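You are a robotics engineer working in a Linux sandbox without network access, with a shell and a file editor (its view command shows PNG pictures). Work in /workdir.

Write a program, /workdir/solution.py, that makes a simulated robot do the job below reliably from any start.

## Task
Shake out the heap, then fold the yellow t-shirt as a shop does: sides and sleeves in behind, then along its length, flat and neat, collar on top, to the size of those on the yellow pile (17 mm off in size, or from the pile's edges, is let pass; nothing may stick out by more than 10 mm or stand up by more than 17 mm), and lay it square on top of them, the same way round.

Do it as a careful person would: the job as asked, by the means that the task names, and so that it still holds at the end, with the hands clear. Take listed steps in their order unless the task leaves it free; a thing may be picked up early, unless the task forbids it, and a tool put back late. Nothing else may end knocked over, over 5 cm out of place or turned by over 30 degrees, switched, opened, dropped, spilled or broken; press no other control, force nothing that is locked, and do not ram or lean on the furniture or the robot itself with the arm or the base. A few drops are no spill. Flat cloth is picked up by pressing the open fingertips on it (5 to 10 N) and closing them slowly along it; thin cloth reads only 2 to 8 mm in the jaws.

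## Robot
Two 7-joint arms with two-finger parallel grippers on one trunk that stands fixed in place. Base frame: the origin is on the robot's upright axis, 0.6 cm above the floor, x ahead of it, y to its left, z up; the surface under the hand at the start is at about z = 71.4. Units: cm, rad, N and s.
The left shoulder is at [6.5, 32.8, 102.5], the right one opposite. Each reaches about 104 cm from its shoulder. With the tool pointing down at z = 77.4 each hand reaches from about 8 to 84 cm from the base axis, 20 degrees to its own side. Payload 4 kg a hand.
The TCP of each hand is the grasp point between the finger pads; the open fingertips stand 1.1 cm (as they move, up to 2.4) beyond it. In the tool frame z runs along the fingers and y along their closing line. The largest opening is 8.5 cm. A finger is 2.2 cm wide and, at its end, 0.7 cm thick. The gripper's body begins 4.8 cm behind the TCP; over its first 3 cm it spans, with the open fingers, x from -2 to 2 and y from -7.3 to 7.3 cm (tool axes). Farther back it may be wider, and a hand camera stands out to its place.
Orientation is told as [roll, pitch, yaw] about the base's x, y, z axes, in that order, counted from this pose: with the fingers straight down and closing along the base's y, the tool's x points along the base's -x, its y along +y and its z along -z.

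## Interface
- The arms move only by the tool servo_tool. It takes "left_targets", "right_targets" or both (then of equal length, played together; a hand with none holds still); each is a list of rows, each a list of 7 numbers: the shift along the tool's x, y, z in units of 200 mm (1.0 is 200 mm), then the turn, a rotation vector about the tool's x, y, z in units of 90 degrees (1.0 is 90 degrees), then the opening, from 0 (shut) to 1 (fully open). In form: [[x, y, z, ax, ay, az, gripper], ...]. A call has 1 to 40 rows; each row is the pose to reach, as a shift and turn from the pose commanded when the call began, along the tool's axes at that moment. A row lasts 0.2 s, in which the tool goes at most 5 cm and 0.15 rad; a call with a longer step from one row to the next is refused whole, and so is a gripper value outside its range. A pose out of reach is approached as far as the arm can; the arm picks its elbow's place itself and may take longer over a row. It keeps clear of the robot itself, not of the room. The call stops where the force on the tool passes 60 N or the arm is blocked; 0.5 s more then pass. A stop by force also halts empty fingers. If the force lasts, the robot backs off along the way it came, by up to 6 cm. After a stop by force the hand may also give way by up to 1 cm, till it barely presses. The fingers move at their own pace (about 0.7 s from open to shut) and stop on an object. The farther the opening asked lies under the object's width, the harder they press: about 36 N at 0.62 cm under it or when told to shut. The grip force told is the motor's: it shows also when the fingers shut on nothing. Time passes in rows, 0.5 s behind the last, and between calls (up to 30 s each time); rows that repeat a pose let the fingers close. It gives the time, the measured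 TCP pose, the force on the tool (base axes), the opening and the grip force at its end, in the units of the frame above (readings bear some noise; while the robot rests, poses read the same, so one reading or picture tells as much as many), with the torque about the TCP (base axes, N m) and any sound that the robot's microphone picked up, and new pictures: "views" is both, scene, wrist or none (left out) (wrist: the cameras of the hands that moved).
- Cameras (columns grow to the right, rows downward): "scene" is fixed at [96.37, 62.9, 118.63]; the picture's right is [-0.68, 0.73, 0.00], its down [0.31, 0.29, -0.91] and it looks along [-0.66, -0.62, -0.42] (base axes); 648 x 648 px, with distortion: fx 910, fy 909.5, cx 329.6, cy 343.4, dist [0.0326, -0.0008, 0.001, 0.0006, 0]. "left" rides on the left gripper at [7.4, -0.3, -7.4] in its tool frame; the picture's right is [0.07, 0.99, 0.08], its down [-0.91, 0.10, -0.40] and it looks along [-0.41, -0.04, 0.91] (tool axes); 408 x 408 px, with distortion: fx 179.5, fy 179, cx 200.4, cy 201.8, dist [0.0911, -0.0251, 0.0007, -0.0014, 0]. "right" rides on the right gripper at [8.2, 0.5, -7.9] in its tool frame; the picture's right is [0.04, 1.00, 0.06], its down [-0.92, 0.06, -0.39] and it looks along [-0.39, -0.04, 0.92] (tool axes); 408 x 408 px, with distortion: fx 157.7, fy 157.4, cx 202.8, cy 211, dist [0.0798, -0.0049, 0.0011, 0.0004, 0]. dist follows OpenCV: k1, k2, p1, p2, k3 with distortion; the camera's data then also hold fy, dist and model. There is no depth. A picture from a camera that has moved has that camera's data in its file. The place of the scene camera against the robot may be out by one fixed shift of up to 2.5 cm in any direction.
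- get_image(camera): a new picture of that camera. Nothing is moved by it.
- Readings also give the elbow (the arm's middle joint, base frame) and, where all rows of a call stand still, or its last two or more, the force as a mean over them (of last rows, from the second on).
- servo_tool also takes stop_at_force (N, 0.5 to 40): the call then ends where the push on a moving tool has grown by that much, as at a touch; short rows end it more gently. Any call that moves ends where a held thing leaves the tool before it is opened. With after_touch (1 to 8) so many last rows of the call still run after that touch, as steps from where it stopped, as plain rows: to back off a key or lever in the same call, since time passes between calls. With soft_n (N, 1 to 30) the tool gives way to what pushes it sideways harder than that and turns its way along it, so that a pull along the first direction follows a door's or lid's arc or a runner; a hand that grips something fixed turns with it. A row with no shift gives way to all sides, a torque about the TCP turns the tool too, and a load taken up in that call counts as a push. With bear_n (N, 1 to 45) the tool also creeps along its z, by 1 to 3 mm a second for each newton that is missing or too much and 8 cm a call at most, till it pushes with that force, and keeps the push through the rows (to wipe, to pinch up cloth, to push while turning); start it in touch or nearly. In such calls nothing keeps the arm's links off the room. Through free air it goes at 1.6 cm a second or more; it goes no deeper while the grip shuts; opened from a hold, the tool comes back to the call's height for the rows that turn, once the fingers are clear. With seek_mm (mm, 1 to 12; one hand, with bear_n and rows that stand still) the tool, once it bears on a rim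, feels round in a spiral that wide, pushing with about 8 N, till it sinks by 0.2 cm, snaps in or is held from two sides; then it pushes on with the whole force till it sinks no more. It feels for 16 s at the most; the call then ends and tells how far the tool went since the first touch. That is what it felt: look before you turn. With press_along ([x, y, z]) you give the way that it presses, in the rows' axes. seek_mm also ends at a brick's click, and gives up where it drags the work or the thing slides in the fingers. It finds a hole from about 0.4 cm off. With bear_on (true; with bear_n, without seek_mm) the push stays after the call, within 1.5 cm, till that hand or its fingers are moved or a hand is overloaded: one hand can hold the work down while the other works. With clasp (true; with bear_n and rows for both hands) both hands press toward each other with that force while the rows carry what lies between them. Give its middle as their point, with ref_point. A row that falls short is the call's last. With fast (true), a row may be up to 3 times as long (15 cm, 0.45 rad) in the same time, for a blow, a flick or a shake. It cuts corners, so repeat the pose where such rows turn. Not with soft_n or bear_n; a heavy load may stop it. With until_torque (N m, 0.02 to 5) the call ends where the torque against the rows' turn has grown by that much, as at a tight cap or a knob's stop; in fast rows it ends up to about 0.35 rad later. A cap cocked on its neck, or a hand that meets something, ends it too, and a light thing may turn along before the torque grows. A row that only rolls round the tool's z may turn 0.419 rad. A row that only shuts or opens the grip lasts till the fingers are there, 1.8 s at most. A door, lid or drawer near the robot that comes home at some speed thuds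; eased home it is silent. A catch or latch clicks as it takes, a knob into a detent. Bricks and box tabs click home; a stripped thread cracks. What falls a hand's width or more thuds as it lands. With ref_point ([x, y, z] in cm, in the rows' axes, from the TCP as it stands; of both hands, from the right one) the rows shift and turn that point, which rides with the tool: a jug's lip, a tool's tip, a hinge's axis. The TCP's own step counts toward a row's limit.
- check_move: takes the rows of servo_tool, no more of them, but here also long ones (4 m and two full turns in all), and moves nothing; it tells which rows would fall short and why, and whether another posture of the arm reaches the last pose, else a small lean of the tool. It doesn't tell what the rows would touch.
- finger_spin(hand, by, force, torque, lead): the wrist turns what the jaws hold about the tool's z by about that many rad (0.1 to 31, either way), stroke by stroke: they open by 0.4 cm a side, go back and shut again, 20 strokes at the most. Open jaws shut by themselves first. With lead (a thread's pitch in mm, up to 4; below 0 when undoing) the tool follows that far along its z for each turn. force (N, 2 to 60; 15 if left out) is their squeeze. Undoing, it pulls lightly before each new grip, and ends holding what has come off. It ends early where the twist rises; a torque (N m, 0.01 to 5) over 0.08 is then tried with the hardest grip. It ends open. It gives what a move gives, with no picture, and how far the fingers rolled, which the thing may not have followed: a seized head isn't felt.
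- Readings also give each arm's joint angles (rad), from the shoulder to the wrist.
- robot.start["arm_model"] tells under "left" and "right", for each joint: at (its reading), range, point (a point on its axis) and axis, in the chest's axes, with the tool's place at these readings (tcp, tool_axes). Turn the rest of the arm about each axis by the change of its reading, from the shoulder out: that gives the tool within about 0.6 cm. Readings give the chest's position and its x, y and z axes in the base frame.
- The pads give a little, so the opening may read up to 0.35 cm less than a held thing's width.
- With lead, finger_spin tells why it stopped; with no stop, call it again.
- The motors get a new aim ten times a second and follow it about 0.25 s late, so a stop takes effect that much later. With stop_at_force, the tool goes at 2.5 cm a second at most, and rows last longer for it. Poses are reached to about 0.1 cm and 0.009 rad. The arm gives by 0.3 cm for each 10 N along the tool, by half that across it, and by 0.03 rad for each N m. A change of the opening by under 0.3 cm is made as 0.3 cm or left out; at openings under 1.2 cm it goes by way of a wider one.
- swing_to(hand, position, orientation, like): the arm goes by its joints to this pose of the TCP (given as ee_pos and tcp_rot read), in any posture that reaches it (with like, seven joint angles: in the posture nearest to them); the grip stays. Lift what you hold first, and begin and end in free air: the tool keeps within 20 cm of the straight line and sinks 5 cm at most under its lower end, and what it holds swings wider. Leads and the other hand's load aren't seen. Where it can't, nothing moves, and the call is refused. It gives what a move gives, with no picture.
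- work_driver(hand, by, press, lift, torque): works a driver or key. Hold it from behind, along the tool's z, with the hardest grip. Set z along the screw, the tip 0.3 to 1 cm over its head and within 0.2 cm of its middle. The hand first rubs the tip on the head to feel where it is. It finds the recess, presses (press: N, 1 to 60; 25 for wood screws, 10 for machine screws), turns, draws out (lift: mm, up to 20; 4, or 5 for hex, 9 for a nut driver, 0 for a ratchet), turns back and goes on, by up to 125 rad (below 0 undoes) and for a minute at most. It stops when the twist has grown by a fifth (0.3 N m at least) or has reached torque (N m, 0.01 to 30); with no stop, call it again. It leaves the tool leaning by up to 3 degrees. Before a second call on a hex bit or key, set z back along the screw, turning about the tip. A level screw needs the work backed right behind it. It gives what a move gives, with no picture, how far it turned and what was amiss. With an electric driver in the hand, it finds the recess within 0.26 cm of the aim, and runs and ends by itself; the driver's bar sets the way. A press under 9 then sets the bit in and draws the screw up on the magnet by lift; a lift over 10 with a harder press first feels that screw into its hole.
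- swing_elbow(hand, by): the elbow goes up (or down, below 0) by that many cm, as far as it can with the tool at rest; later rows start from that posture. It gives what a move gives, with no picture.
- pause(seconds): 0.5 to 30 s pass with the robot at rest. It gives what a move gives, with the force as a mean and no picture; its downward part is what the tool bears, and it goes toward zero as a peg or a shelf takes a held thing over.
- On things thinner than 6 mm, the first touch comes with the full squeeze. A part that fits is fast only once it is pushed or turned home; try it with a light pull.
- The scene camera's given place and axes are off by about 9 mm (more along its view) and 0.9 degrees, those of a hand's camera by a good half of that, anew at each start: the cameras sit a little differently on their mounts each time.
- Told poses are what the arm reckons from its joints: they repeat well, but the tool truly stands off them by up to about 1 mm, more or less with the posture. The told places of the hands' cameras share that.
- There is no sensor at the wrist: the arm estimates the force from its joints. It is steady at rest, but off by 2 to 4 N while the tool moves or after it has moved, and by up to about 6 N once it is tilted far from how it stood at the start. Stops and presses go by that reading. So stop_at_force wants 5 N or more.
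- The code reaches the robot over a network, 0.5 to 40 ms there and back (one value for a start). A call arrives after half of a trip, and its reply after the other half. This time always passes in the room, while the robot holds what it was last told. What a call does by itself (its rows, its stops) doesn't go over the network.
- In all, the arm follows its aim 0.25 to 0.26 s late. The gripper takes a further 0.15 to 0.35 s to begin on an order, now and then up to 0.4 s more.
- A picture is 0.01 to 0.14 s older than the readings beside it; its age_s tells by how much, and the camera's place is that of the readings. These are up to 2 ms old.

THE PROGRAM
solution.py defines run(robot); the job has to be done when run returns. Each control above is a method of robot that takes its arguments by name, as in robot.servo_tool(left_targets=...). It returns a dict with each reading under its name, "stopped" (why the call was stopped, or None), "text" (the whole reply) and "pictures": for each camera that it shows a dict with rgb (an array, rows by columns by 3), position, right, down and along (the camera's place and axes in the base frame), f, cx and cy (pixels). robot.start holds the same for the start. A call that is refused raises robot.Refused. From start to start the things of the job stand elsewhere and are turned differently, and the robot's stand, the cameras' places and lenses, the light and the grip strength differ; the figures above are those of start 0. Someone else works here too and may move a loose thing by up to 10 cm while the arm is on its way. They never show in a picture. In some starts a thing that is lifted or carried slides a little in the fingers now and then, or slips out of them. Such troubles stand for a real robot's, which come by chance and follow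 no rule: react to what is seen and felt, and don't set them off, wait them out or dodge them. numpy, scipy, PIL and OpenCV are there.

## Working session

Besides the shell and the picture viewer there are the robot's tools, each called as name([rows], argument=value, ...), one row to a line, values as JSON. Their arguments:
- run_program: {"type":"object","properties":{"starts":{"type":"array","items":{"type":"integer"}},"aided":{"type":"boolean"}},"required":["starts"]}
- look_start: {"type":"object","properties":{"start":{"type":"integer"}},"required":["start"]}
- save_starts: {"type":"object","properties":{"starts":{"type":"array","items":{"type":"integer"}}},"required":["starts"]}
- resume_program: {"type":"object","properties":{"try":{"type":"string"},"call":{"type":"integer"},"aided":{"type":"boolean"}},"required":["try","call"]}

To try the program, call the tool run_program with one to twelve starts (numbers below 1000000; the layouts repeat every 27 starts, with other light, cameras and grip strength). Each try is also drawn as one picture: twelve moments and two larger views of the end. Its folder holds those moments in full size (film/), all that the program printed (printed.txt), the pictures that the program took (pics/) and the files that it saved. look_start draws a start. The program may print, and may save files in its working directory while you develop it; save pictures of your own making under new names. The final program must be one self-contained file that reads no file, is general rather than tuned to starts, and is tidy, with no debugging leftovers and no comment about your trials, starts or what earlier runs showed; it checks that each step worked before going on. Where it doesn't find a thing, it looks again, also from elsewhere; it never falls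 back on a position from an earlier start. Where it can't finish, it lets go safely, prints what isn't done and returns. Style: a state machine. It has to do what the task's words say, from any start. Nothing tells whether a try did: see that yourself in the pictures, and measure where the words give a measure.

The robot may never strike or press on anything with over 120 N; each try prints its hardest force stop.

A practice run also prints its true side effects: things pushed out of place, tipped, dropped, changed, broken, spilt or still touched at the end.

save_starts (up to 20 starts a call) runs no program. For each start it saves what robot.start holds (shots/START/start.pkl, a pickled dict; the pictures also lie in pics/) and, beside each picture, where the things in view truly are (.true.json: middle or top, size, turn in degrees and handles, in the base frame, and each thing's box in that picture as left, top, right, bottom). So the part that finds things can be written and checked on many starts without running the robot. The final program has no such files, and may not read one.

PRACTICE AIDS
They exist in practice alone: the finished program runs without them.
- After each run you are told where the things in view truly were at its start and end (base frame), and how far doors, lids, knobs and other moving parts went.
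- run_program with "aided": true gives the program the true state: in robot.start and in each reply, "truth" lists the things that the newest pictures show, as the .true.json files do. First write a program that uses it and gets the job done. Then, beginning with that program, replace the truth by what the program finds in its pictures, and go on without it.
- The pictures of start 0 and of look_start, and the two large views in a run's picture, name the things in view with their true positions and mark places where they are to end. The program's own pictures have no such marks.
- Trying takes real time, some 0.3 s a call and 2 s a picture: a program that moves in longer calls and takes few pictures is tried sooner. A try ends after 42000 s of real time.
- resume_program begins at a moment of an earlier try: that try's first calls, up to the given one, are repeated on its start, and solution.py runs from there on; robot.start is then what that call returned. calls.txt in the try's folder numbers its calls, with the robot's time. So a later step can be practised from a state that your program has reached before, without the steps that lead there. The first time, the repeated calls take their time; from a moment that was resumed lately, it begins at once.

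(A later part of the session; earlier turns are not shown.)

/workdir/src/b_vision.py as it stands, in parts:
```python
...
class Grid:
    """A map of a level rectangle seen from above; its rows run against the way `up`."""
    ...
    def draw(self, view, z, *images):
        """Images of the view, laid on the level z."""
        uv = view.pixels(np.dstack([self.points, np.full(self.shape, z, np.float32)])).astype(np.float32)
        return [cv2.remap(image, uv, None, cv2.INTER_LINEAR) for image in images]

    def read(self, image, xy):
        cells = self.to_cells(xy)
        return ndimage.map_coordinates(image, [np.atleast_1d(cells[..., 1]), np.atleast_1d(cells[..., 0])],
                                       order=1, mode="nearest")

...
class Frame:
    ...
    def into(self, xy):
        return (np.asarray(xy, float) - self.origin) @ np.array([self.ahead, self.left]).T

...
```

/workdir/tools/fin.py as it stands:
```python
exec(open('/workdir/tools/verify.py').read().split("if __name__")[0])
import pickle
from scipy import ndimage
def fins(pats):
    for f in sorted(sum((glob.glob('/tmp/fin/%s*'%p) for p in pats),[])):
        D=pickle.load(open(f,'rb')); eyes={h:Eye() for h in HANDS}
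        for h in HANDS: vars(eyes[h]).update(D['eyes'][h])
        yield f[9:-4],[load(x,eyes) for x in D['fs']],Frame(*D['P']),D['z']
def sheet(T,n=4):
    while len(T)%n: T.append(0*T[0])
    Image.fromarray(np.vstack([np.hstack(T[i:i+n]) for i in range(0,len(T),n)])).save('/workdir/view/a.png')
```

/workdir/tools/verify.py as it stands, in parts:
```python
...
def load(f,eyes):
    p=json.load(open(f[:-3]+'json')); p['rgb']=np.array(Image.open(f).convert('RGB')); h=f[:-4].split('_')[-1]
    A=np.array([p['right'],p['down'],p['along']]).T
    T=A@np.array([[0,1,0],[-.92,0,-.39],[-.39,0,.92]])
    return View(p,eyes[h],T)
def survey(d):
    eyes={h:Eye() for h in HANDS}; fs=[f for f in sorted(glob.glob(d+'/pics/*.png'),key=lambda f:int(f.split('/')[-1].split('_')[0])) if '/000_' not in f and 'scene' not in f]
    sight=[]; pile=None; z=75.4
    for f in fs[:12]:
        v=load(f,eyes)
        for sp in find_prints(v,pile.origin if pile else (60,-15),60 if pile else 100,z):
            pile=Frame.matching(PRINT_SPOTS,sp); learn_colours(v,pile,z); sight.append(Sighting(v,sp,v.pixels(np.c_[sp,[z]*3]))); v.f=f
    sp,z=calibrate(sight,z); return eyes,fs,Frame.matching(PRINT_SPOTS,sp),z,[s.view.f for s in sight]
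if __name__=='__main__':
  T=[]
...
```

View /workdir/view/a.png

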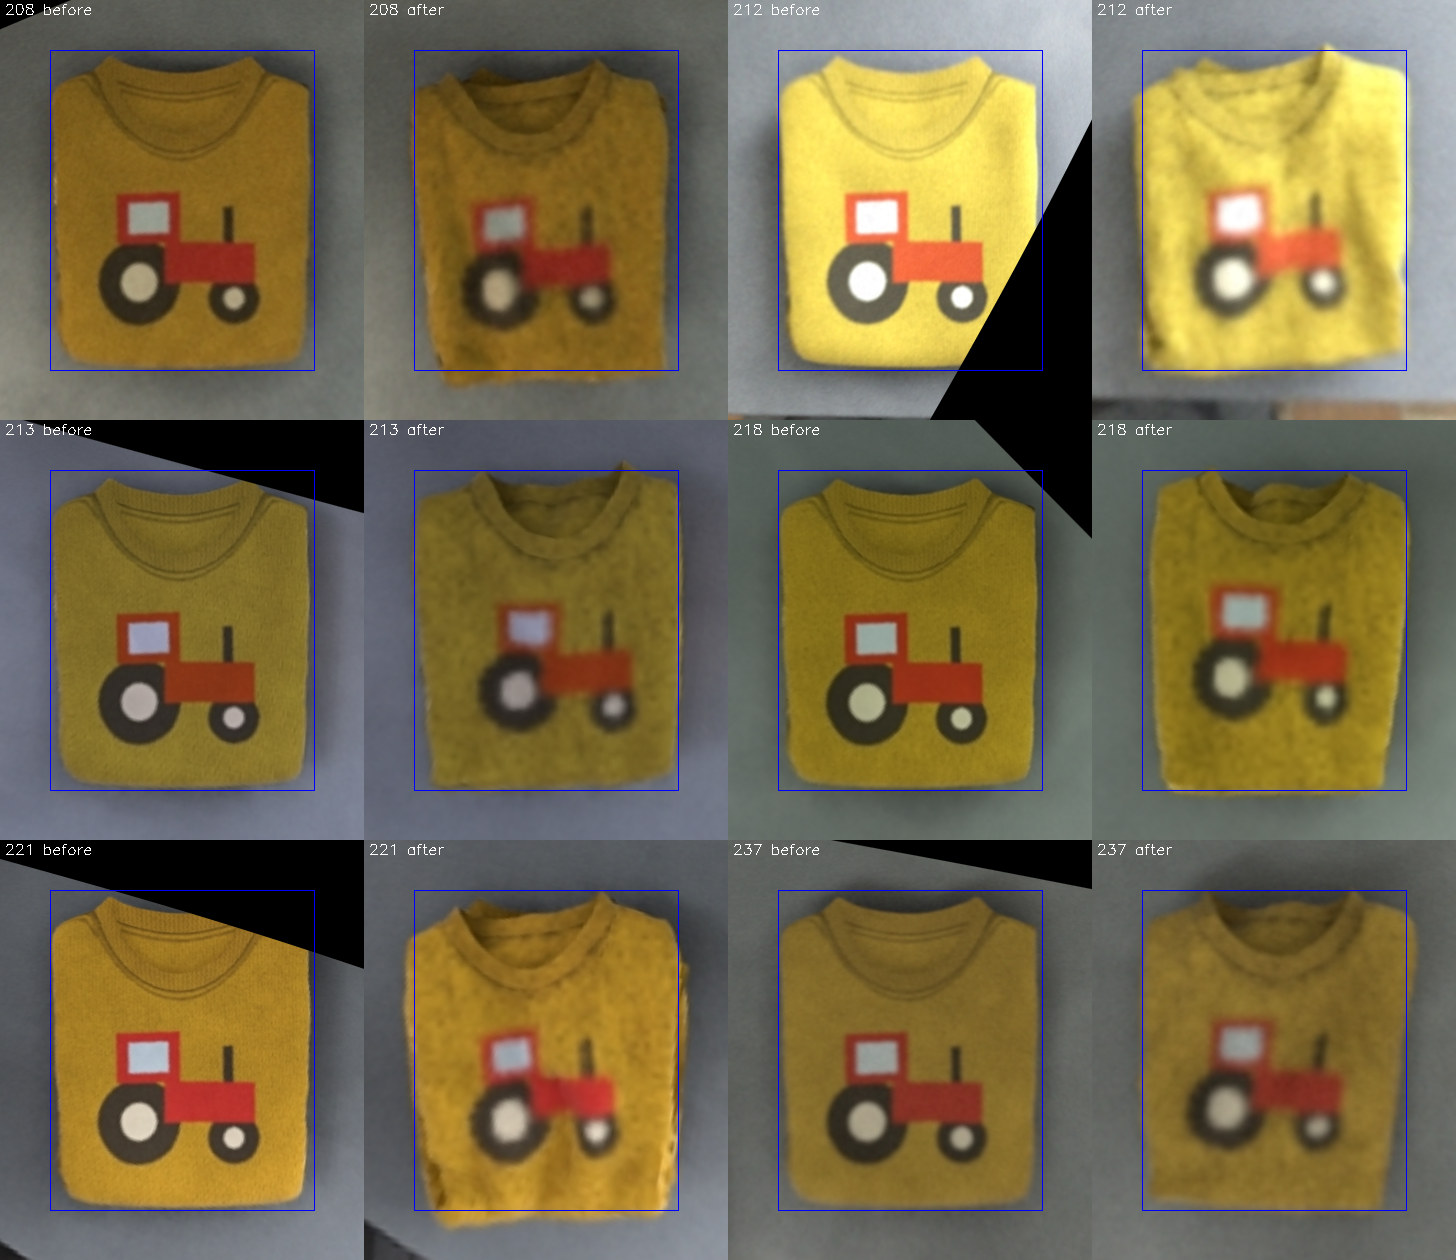

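```bash
cd /workdir && cat > /tmp/close.py <<'E'
exec(open('/workdir/tools/verify.py').read().split("if __name__")[0])
T=[]
for n in sys.argv[1:]:
    d='/workdir/runs/033_start'+n
    eyes,fs,P,z,sf=survey(d)
    V=[load(f,eyes) for f in fs[-3:]]
    G=Grid(P.origin,(28,24),1/20,P.angle)
    row=[]
    for k,v in enumerate(V):
        im=G.draw(v,z+2,v.rgb)[0].astype('f4')
        im=np.clip(im*(200/np.percentile(im[...,0],90)),0,255).astype('u1').copy()
        for c in range(0,im.shape[1],20): im[-6:,c]=255; im[:6,c]=255
        cv2.putText(im,n+' view %d cam %s'%(k,np.r_[P.into(v.position[:2]),v.position[2]-z].round(0)),(4,20),0,.5,(255,255,255),1); row.append(im)
    T.append(np.hstack(row))
Image.fromarray(np.vstack(T)).save('/workdir/view/a.png')
E
python3 /tmp/close.py 206 221; for n in 192 195 198 200 203 206 208 212 213 218 221 237; do echo == $n; tail -n 4 runs/033_start$n/printed.txt; done
```

```text
== 192
  377 s: check
         22.8 x 18.8 cm, 0.8 over the pile's edges, sticks out by 0.6, stands up by 0.7
  388 s: finish
Done: the shirt lies folded on the pile.
== 195
  674 s: check
         22.8 x 18.5 cm, 0.5 over the pile's edges, sticks out by 0.5, stands up by 0.6
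  682 s: finish
Done: the shirt lies folded on the pile.
== 198
  708 s: check
         22.7 x 18.6 cm, 0.4 over the pile's edges, sticks out by 0.3, stands up by 0.5
  716 s: finish
Done: the shirt lies folded on the pile.
== 200
  437 s: check
         22.7 x 18.2 cm, 0.8 over the pile's edges, sticks out by 0.7, stands up by 0.9
  447 s: finish
Done: the shirt lies folded on the pile.
== 203
  747 s: check
         24.1 x 18.4 cm, 0.6 over the pile's edges, sticks out by 0.4, stands up by 1.1
  757 s: finish
Done: the shirt lies folded on the pile.
== 206
  356 s: check
         23.5 x 18.6 cm, 0.9 over the pile's edges, sticks out by 0.7, stands up by 0.8
  366 s: finish
Done: the shirt lies folded on the pile.
== 208
 1725 s: check
         22.7 x 17.2 cm, 1.0 over the pile's edges, sticks out by 0.5, stands up by 0.6
 1734 s: finish
Done: the shirt lies folded on the pile.
== 212
  797 s: check
         23.3 x 18.8 cm, 0.6 over the pile's edges, sticks out by 0.5, stands up by 0.6
  804 s: finish
Done: the shirt lies folded on the pile.
== 213
 1122 s: check
         22.9 x 18.4 cm, 0.4 over the pile's edges, sticks out by 0.6, stands up by 0.7
 1131 s: finish
Done: the shirt lies folded on the pile.
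== 218
  818 s: check
         23.0 x 17.5 cm, 0.2 over the pile's edges, sticks out by 0.4, stands up by 0.8
  827 s: finish
Done: the shirt lies folded on the pile.
== 221
  808 s: check
         23.2 x 19.0 cm, 0.6 over the pile's edges, sticks out by 0.5, stands up by 0.9
  818 s: finish
Done: the shirt lies folded on the pile.
== 237
  322 s: check
         22.8 x 18.2 cm, 0.7 over the pile's edges, sticks out by 0.6, stands up by 0.8
  329 s: finish
Done: the shirt lies folded on the pile.
```

View /workdir/view/a.png

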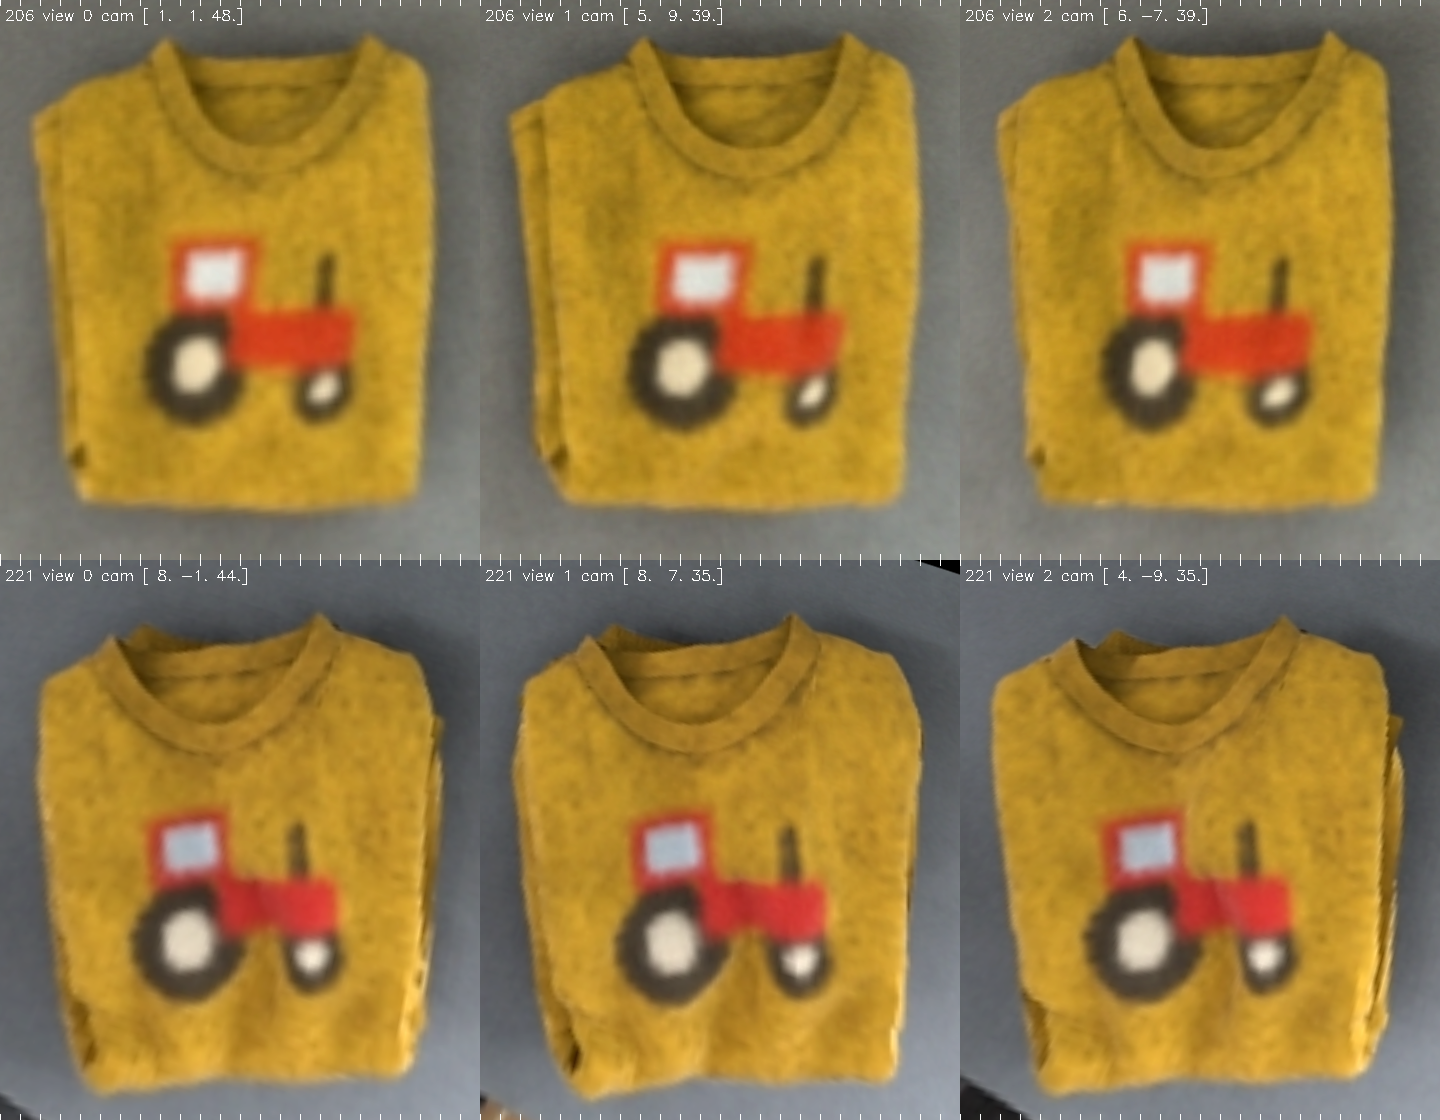

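```bash
cd /workdir && python3 /tmp/close.py 203 208 212 && cp view/a.png view/b.png && python3 /tmp/close.py 198 200 213 && cp view/a.png view/c.png && python3 /tmp/close.py 218 237 && cp view/a.png view/d.png && python3 /tmp/close.py 192 195
```

```text
(no output)
```

View /workdir/view/b.png

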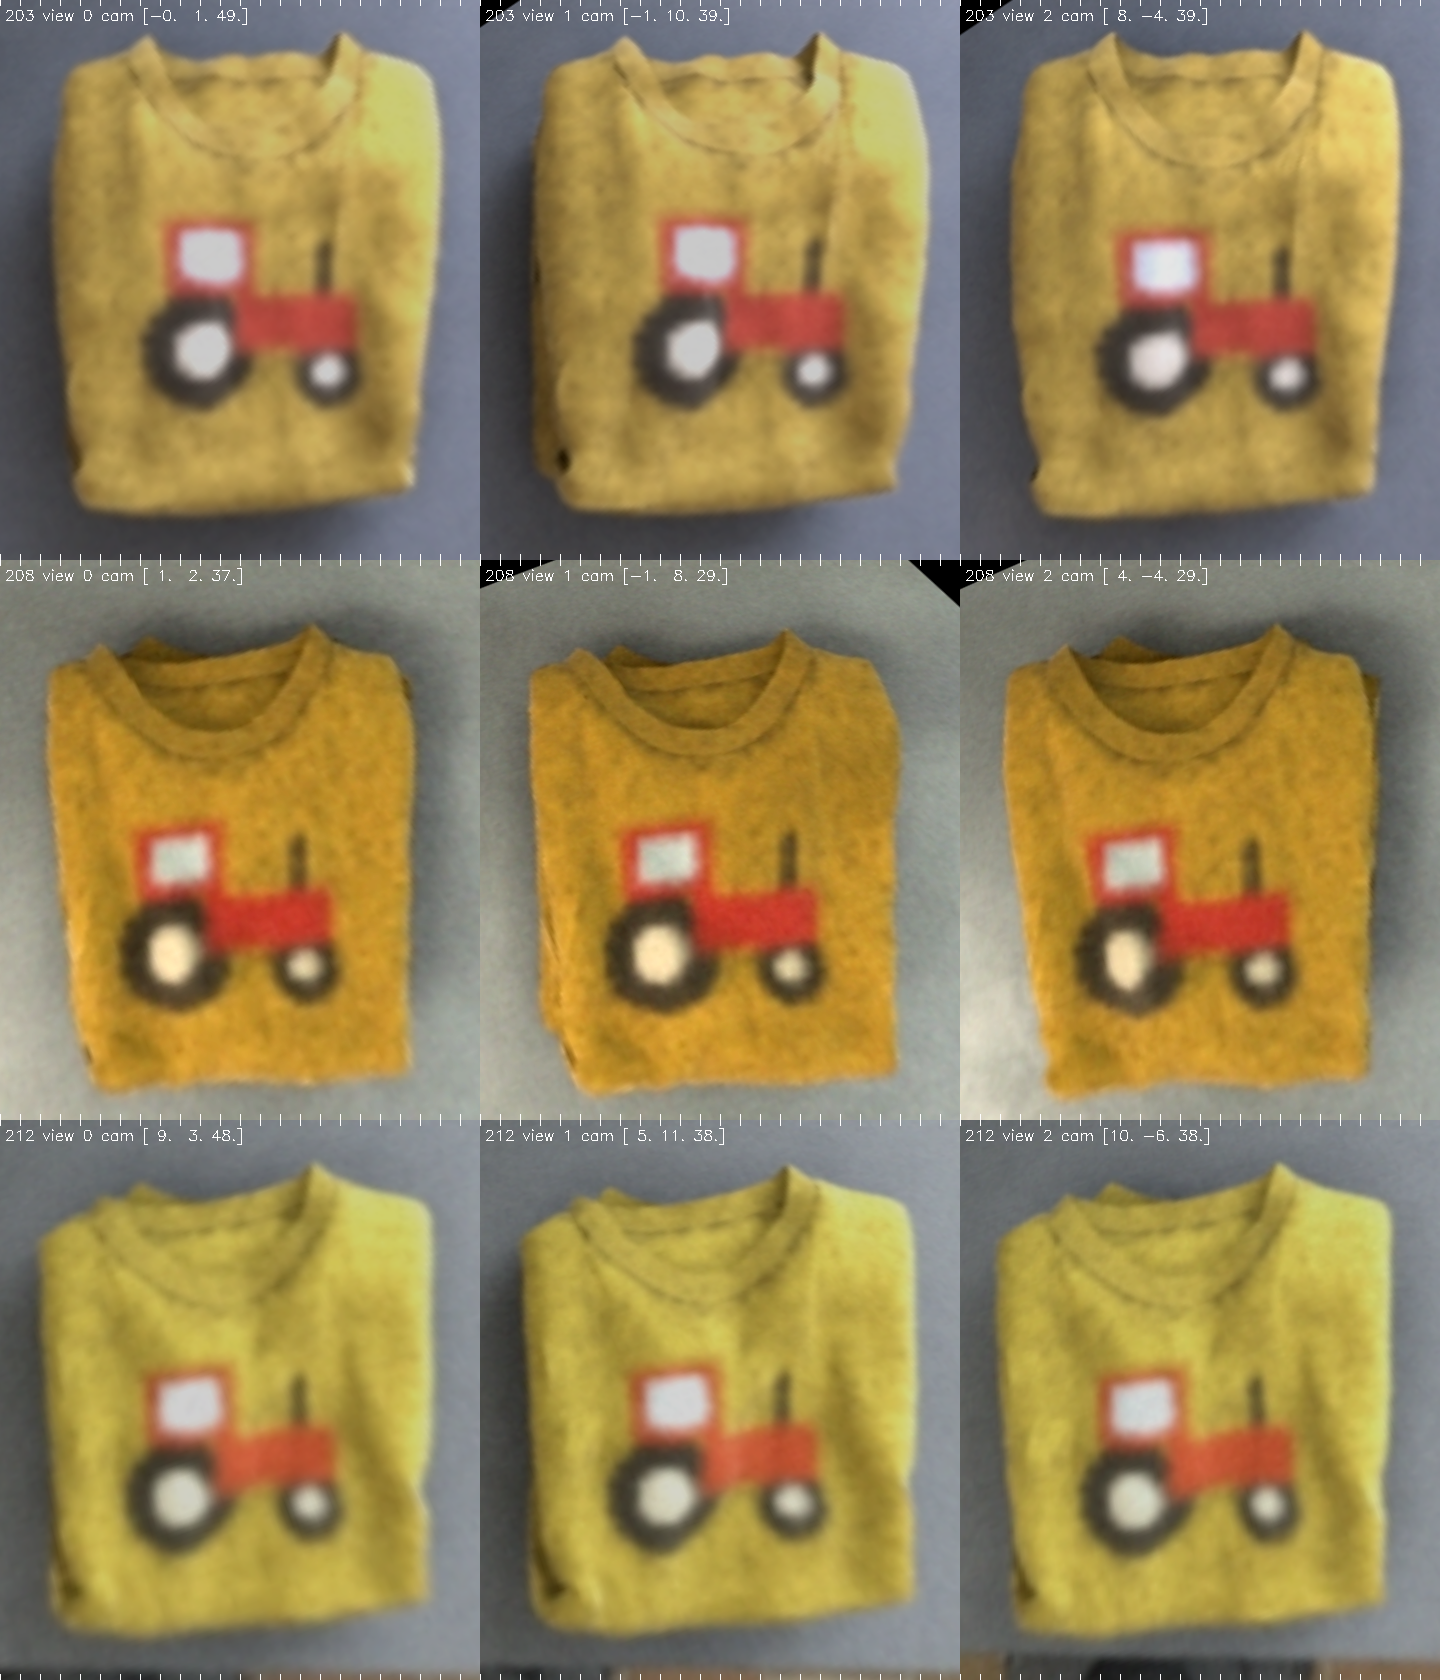

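View /workdir/view/c.png

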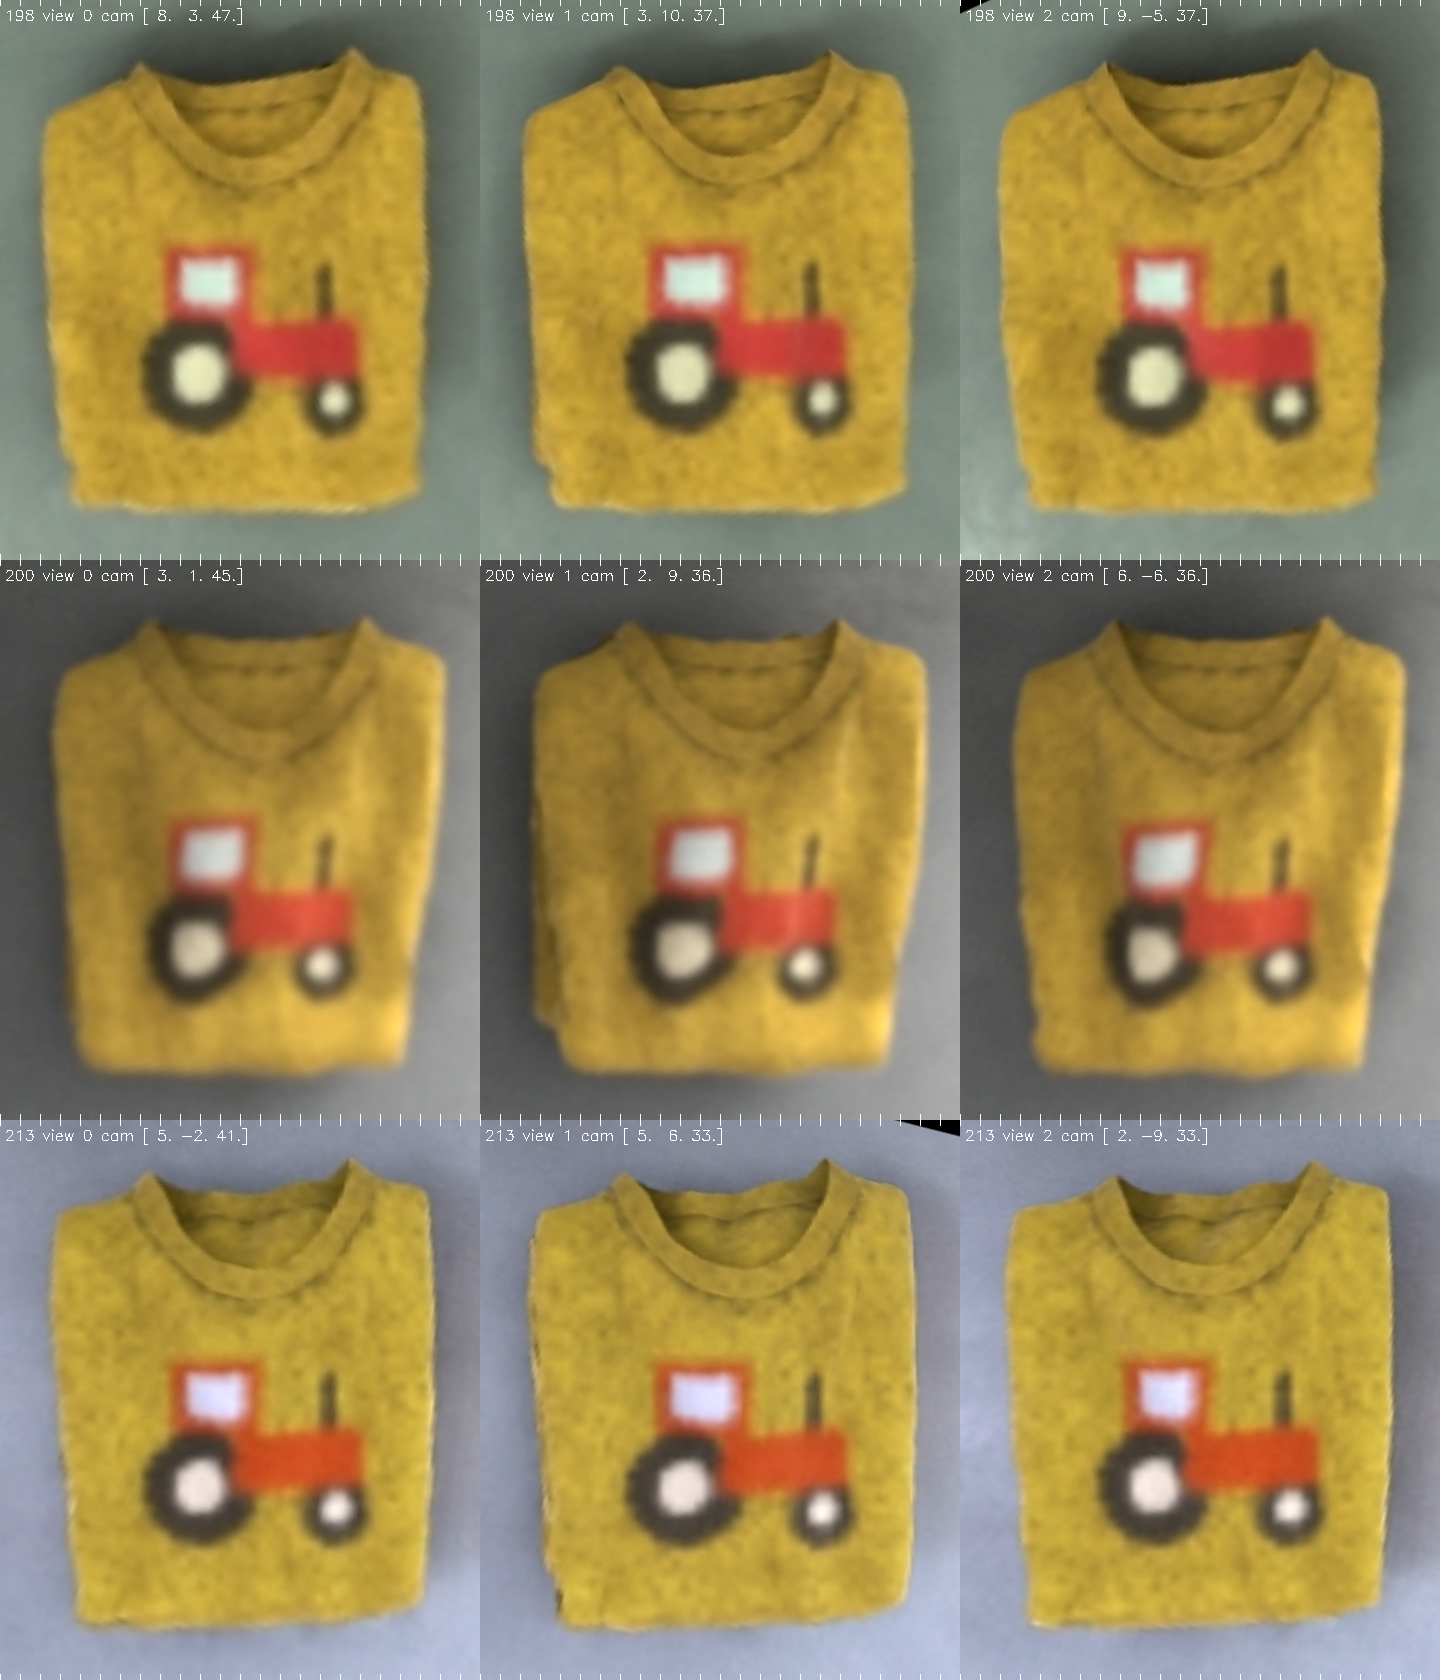

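View /workdir/view/d.png

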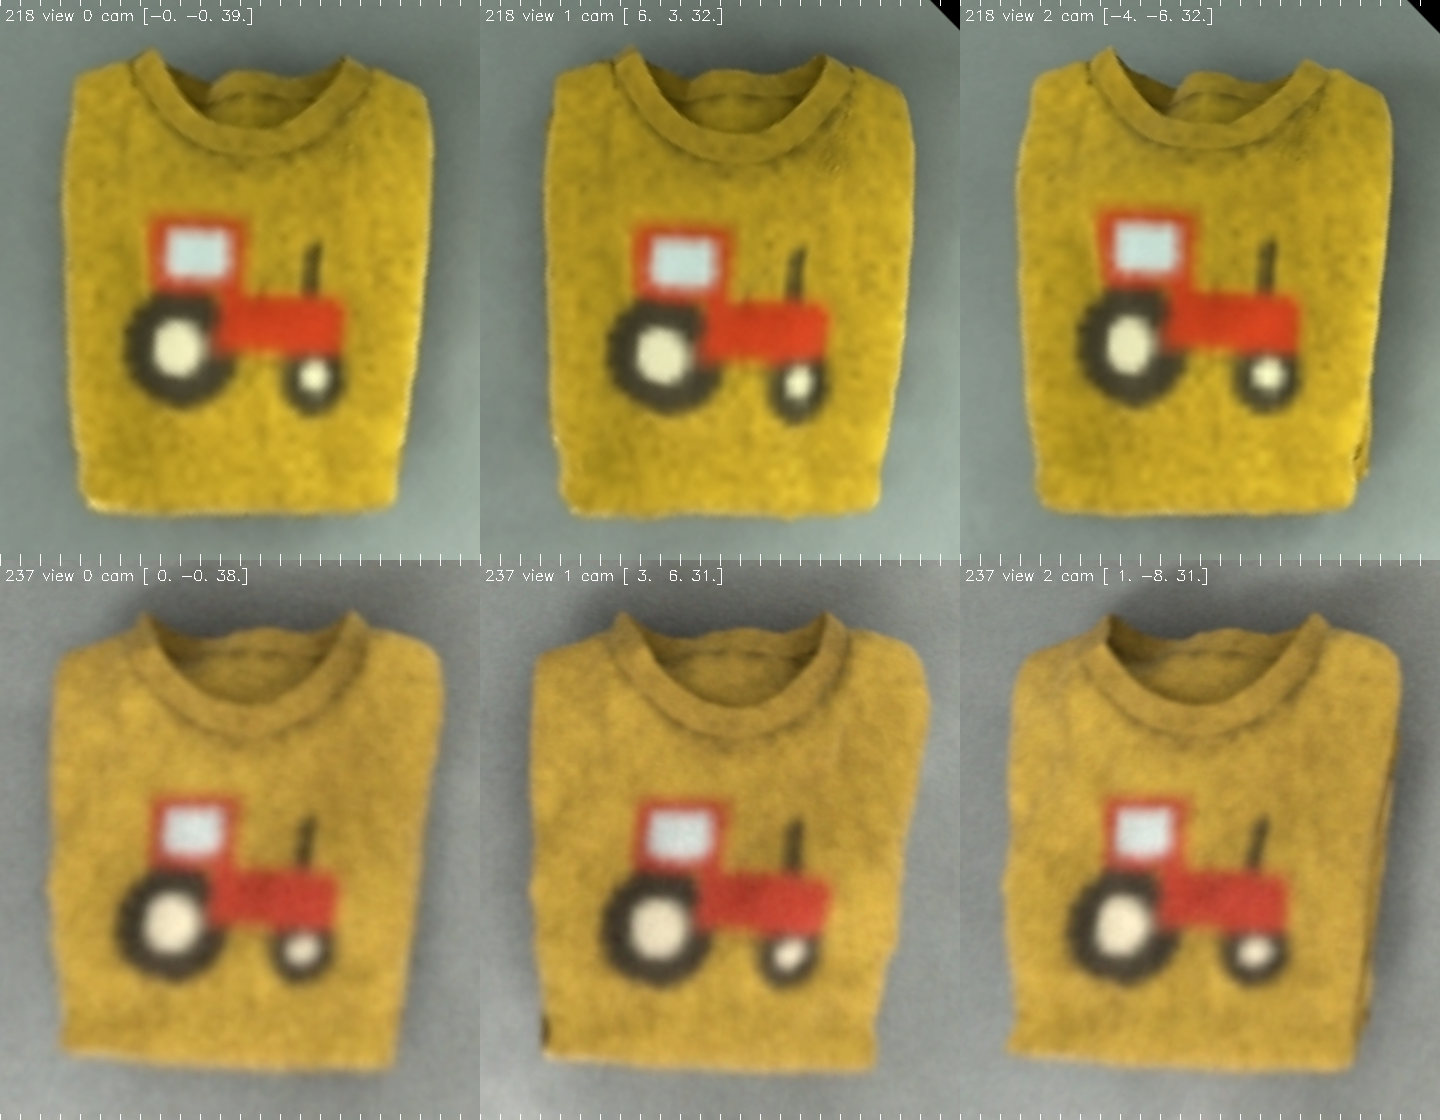

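View /workdir/view/a.png

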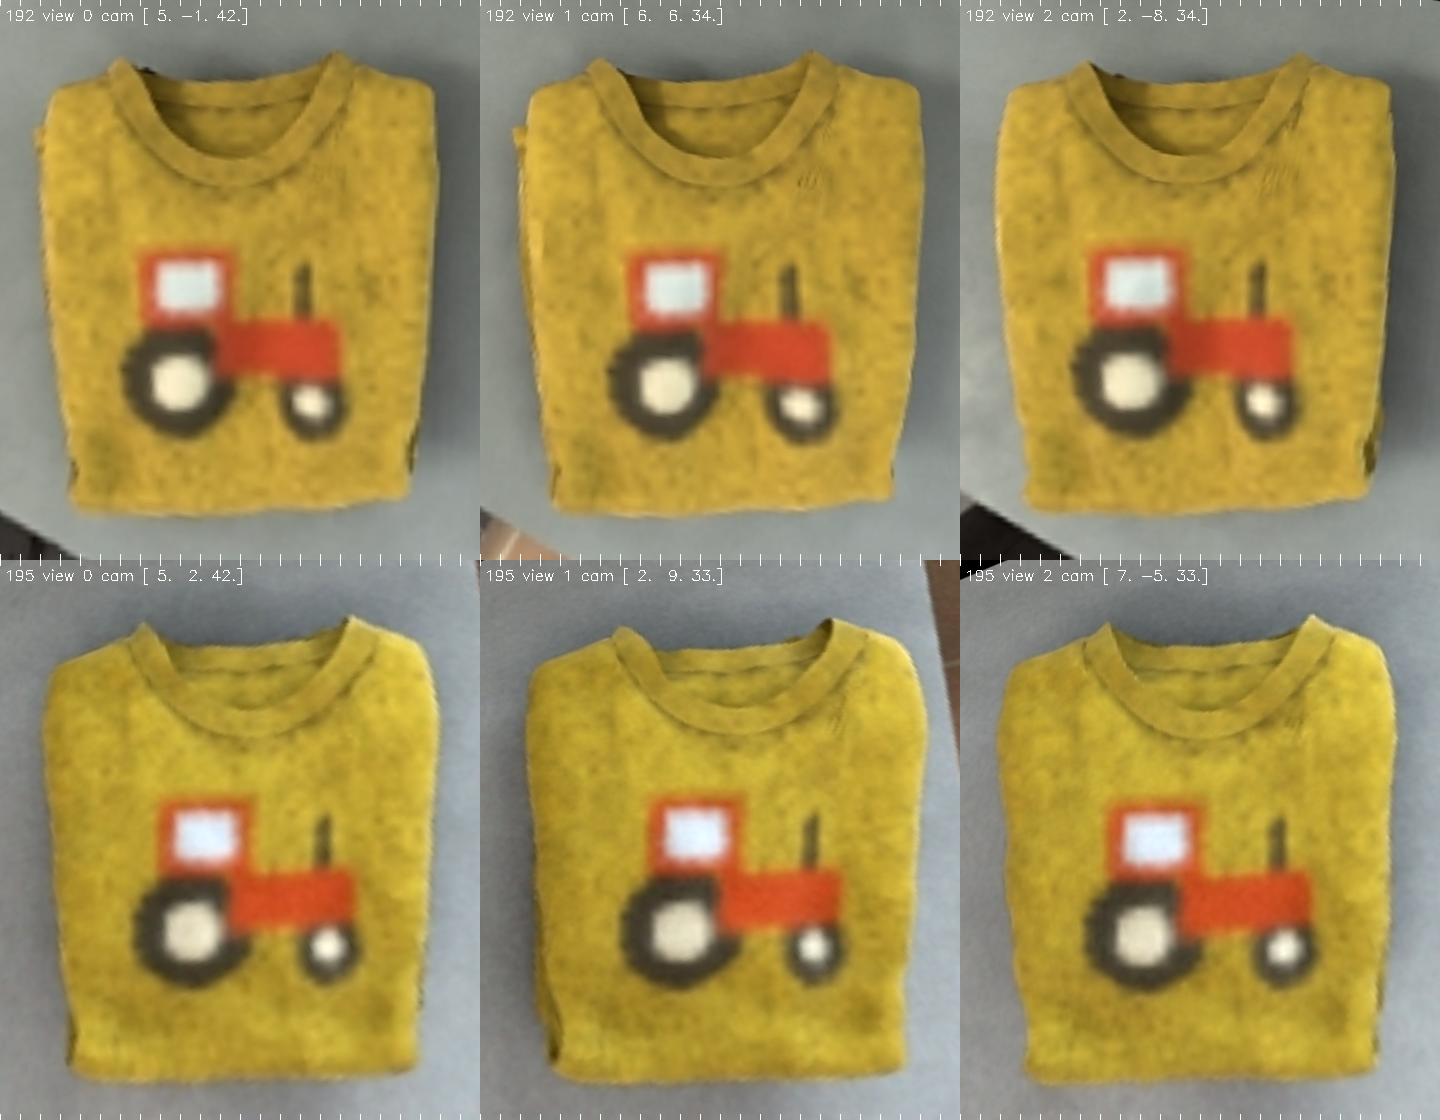

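save_starts(starts=[203,208])

```text
shots/203: start.pkl, pics/000_scene.true.json, pics/000_right.true.json, pics/000_left.true.json
shots/208: start.pkl, pics/000_scene.true.json, pics/000_right.true.json, pics/000_left.true.json
```

```bash
cd /workdir && wc -l solution.py src/*.py && grep -n "furrow\|def check\|def sticks\|def layer\|def stack\|def fold_length" solution.py; cat tools/cachefin.py; cat /tmp/v.py
```

```text
  1708 solution.py
   296 src/a_motion.py
   340 src/b_vision.py
   138 src/c_shirt.py
   186 src/m_bench.py
   238 src/n_hands.py
   535 src/s_states.py
  3441 total
628:def layers_beside(views, blot, frame, z, darkness):
629:    """How far lower layers lie out beside a folded shirt's flanks, by furrows of that darkness between them."""
634:    furrows = grid.points[(dark > darkness) & (dark == cv2.dilate(dark, np.ones((1, 13))))]
635:    inside = blot.inside(furrows)
636:    return inside[(inside < 2.2) & (blot.grid.read(blot.grid.depth(blot.inked), furrows) < -1.2)].max(initial=0)
1204:STRICT, LENIENT = (0.75, 0.14), (0.95, 0.2)         # the share of that let pass; how dark a furrow between layers is
1599:    def fold_length(self):
1622:    def stack(self):
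1647:    def check(self):
exec(open('/workdir/tools/creases.py').read().rsplit("if __name__",1)[0])
import pickle,os
os.makedirs('/tmp/fin',exist_ok=True)
for d in sys.argv[1:]:
    eyes,fs,P,z,sf=survey(d); ts,st=timeline(d,fs)
    for t,s in st:
        if s=='check':
            i=np.searchsorted(ts,t+.6)
            pickle.dump(dict(fs=[os.path.abspath(f) for f in fs[i:i+3]],eyes={h:vars(e) for h,e in eyes.items()},P=(P.origin,P.angle),z=z),open('/tmp/fin/%s_%04d.pkl'%(d[-3:],t),'wb'))
exec(open('/workdir/tools/fin.py').read())
S2=runpy.run_path('/workdir/old/solution_031.py')
T=[]
for n,V,P,z in fins(sys.argv[1:]):
    G=Grid(P.origin,(32,28),1/11,P.angle); im=G.draw(V[0],z+2,V[0].rgb)[0]
    im=np.clip(im*(150/np.median(im[100:250,100:200,0])),0,255).astype('u1')
    cv2.polylines(im,[G.to_cells(P.out(rectangle(22.9,18.7))).round().astype('i4')],True,(0,0,255),1)
    B=find_cloth(V[0],P.origin,z+2,None); F,*size=B.box(P.angle)
    m=P.into(B.grid.middle(B.inked)) if B.inked.any() else np.zeros(2); x,y=P.into(B.outline).T
    peep=np.percentile(np.r_[x[(x>0)&(np.abs(y)<8)],0],[50,100])-m[0]-S2['PRINT_TO_COLLAR']
    print(n,'size',np.round(size,1),'off',P.into(F.origin).round(1),'turn %.1f'%np.degrees(F.angle-P.angle),'ink %.0f'%B.grid.area(B.inked),'motif',m.round(1),'peep',peep.round(1),'exc %.1f over %.1f wmax %.1f beside %.1f/%.1f'%(B.excess(F,*size),B.excess(P,22.9,18.7),np.ptp(y),S2['layers_beside'](V,B,F,z+2.8,.14),S2['layers_beside'](V,B,F,z+2.8,.2)))
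    cv2.putText(im,n,(4,14),0,.5,(255,255,255),1); T.append(im)
sheet(T,5)
```

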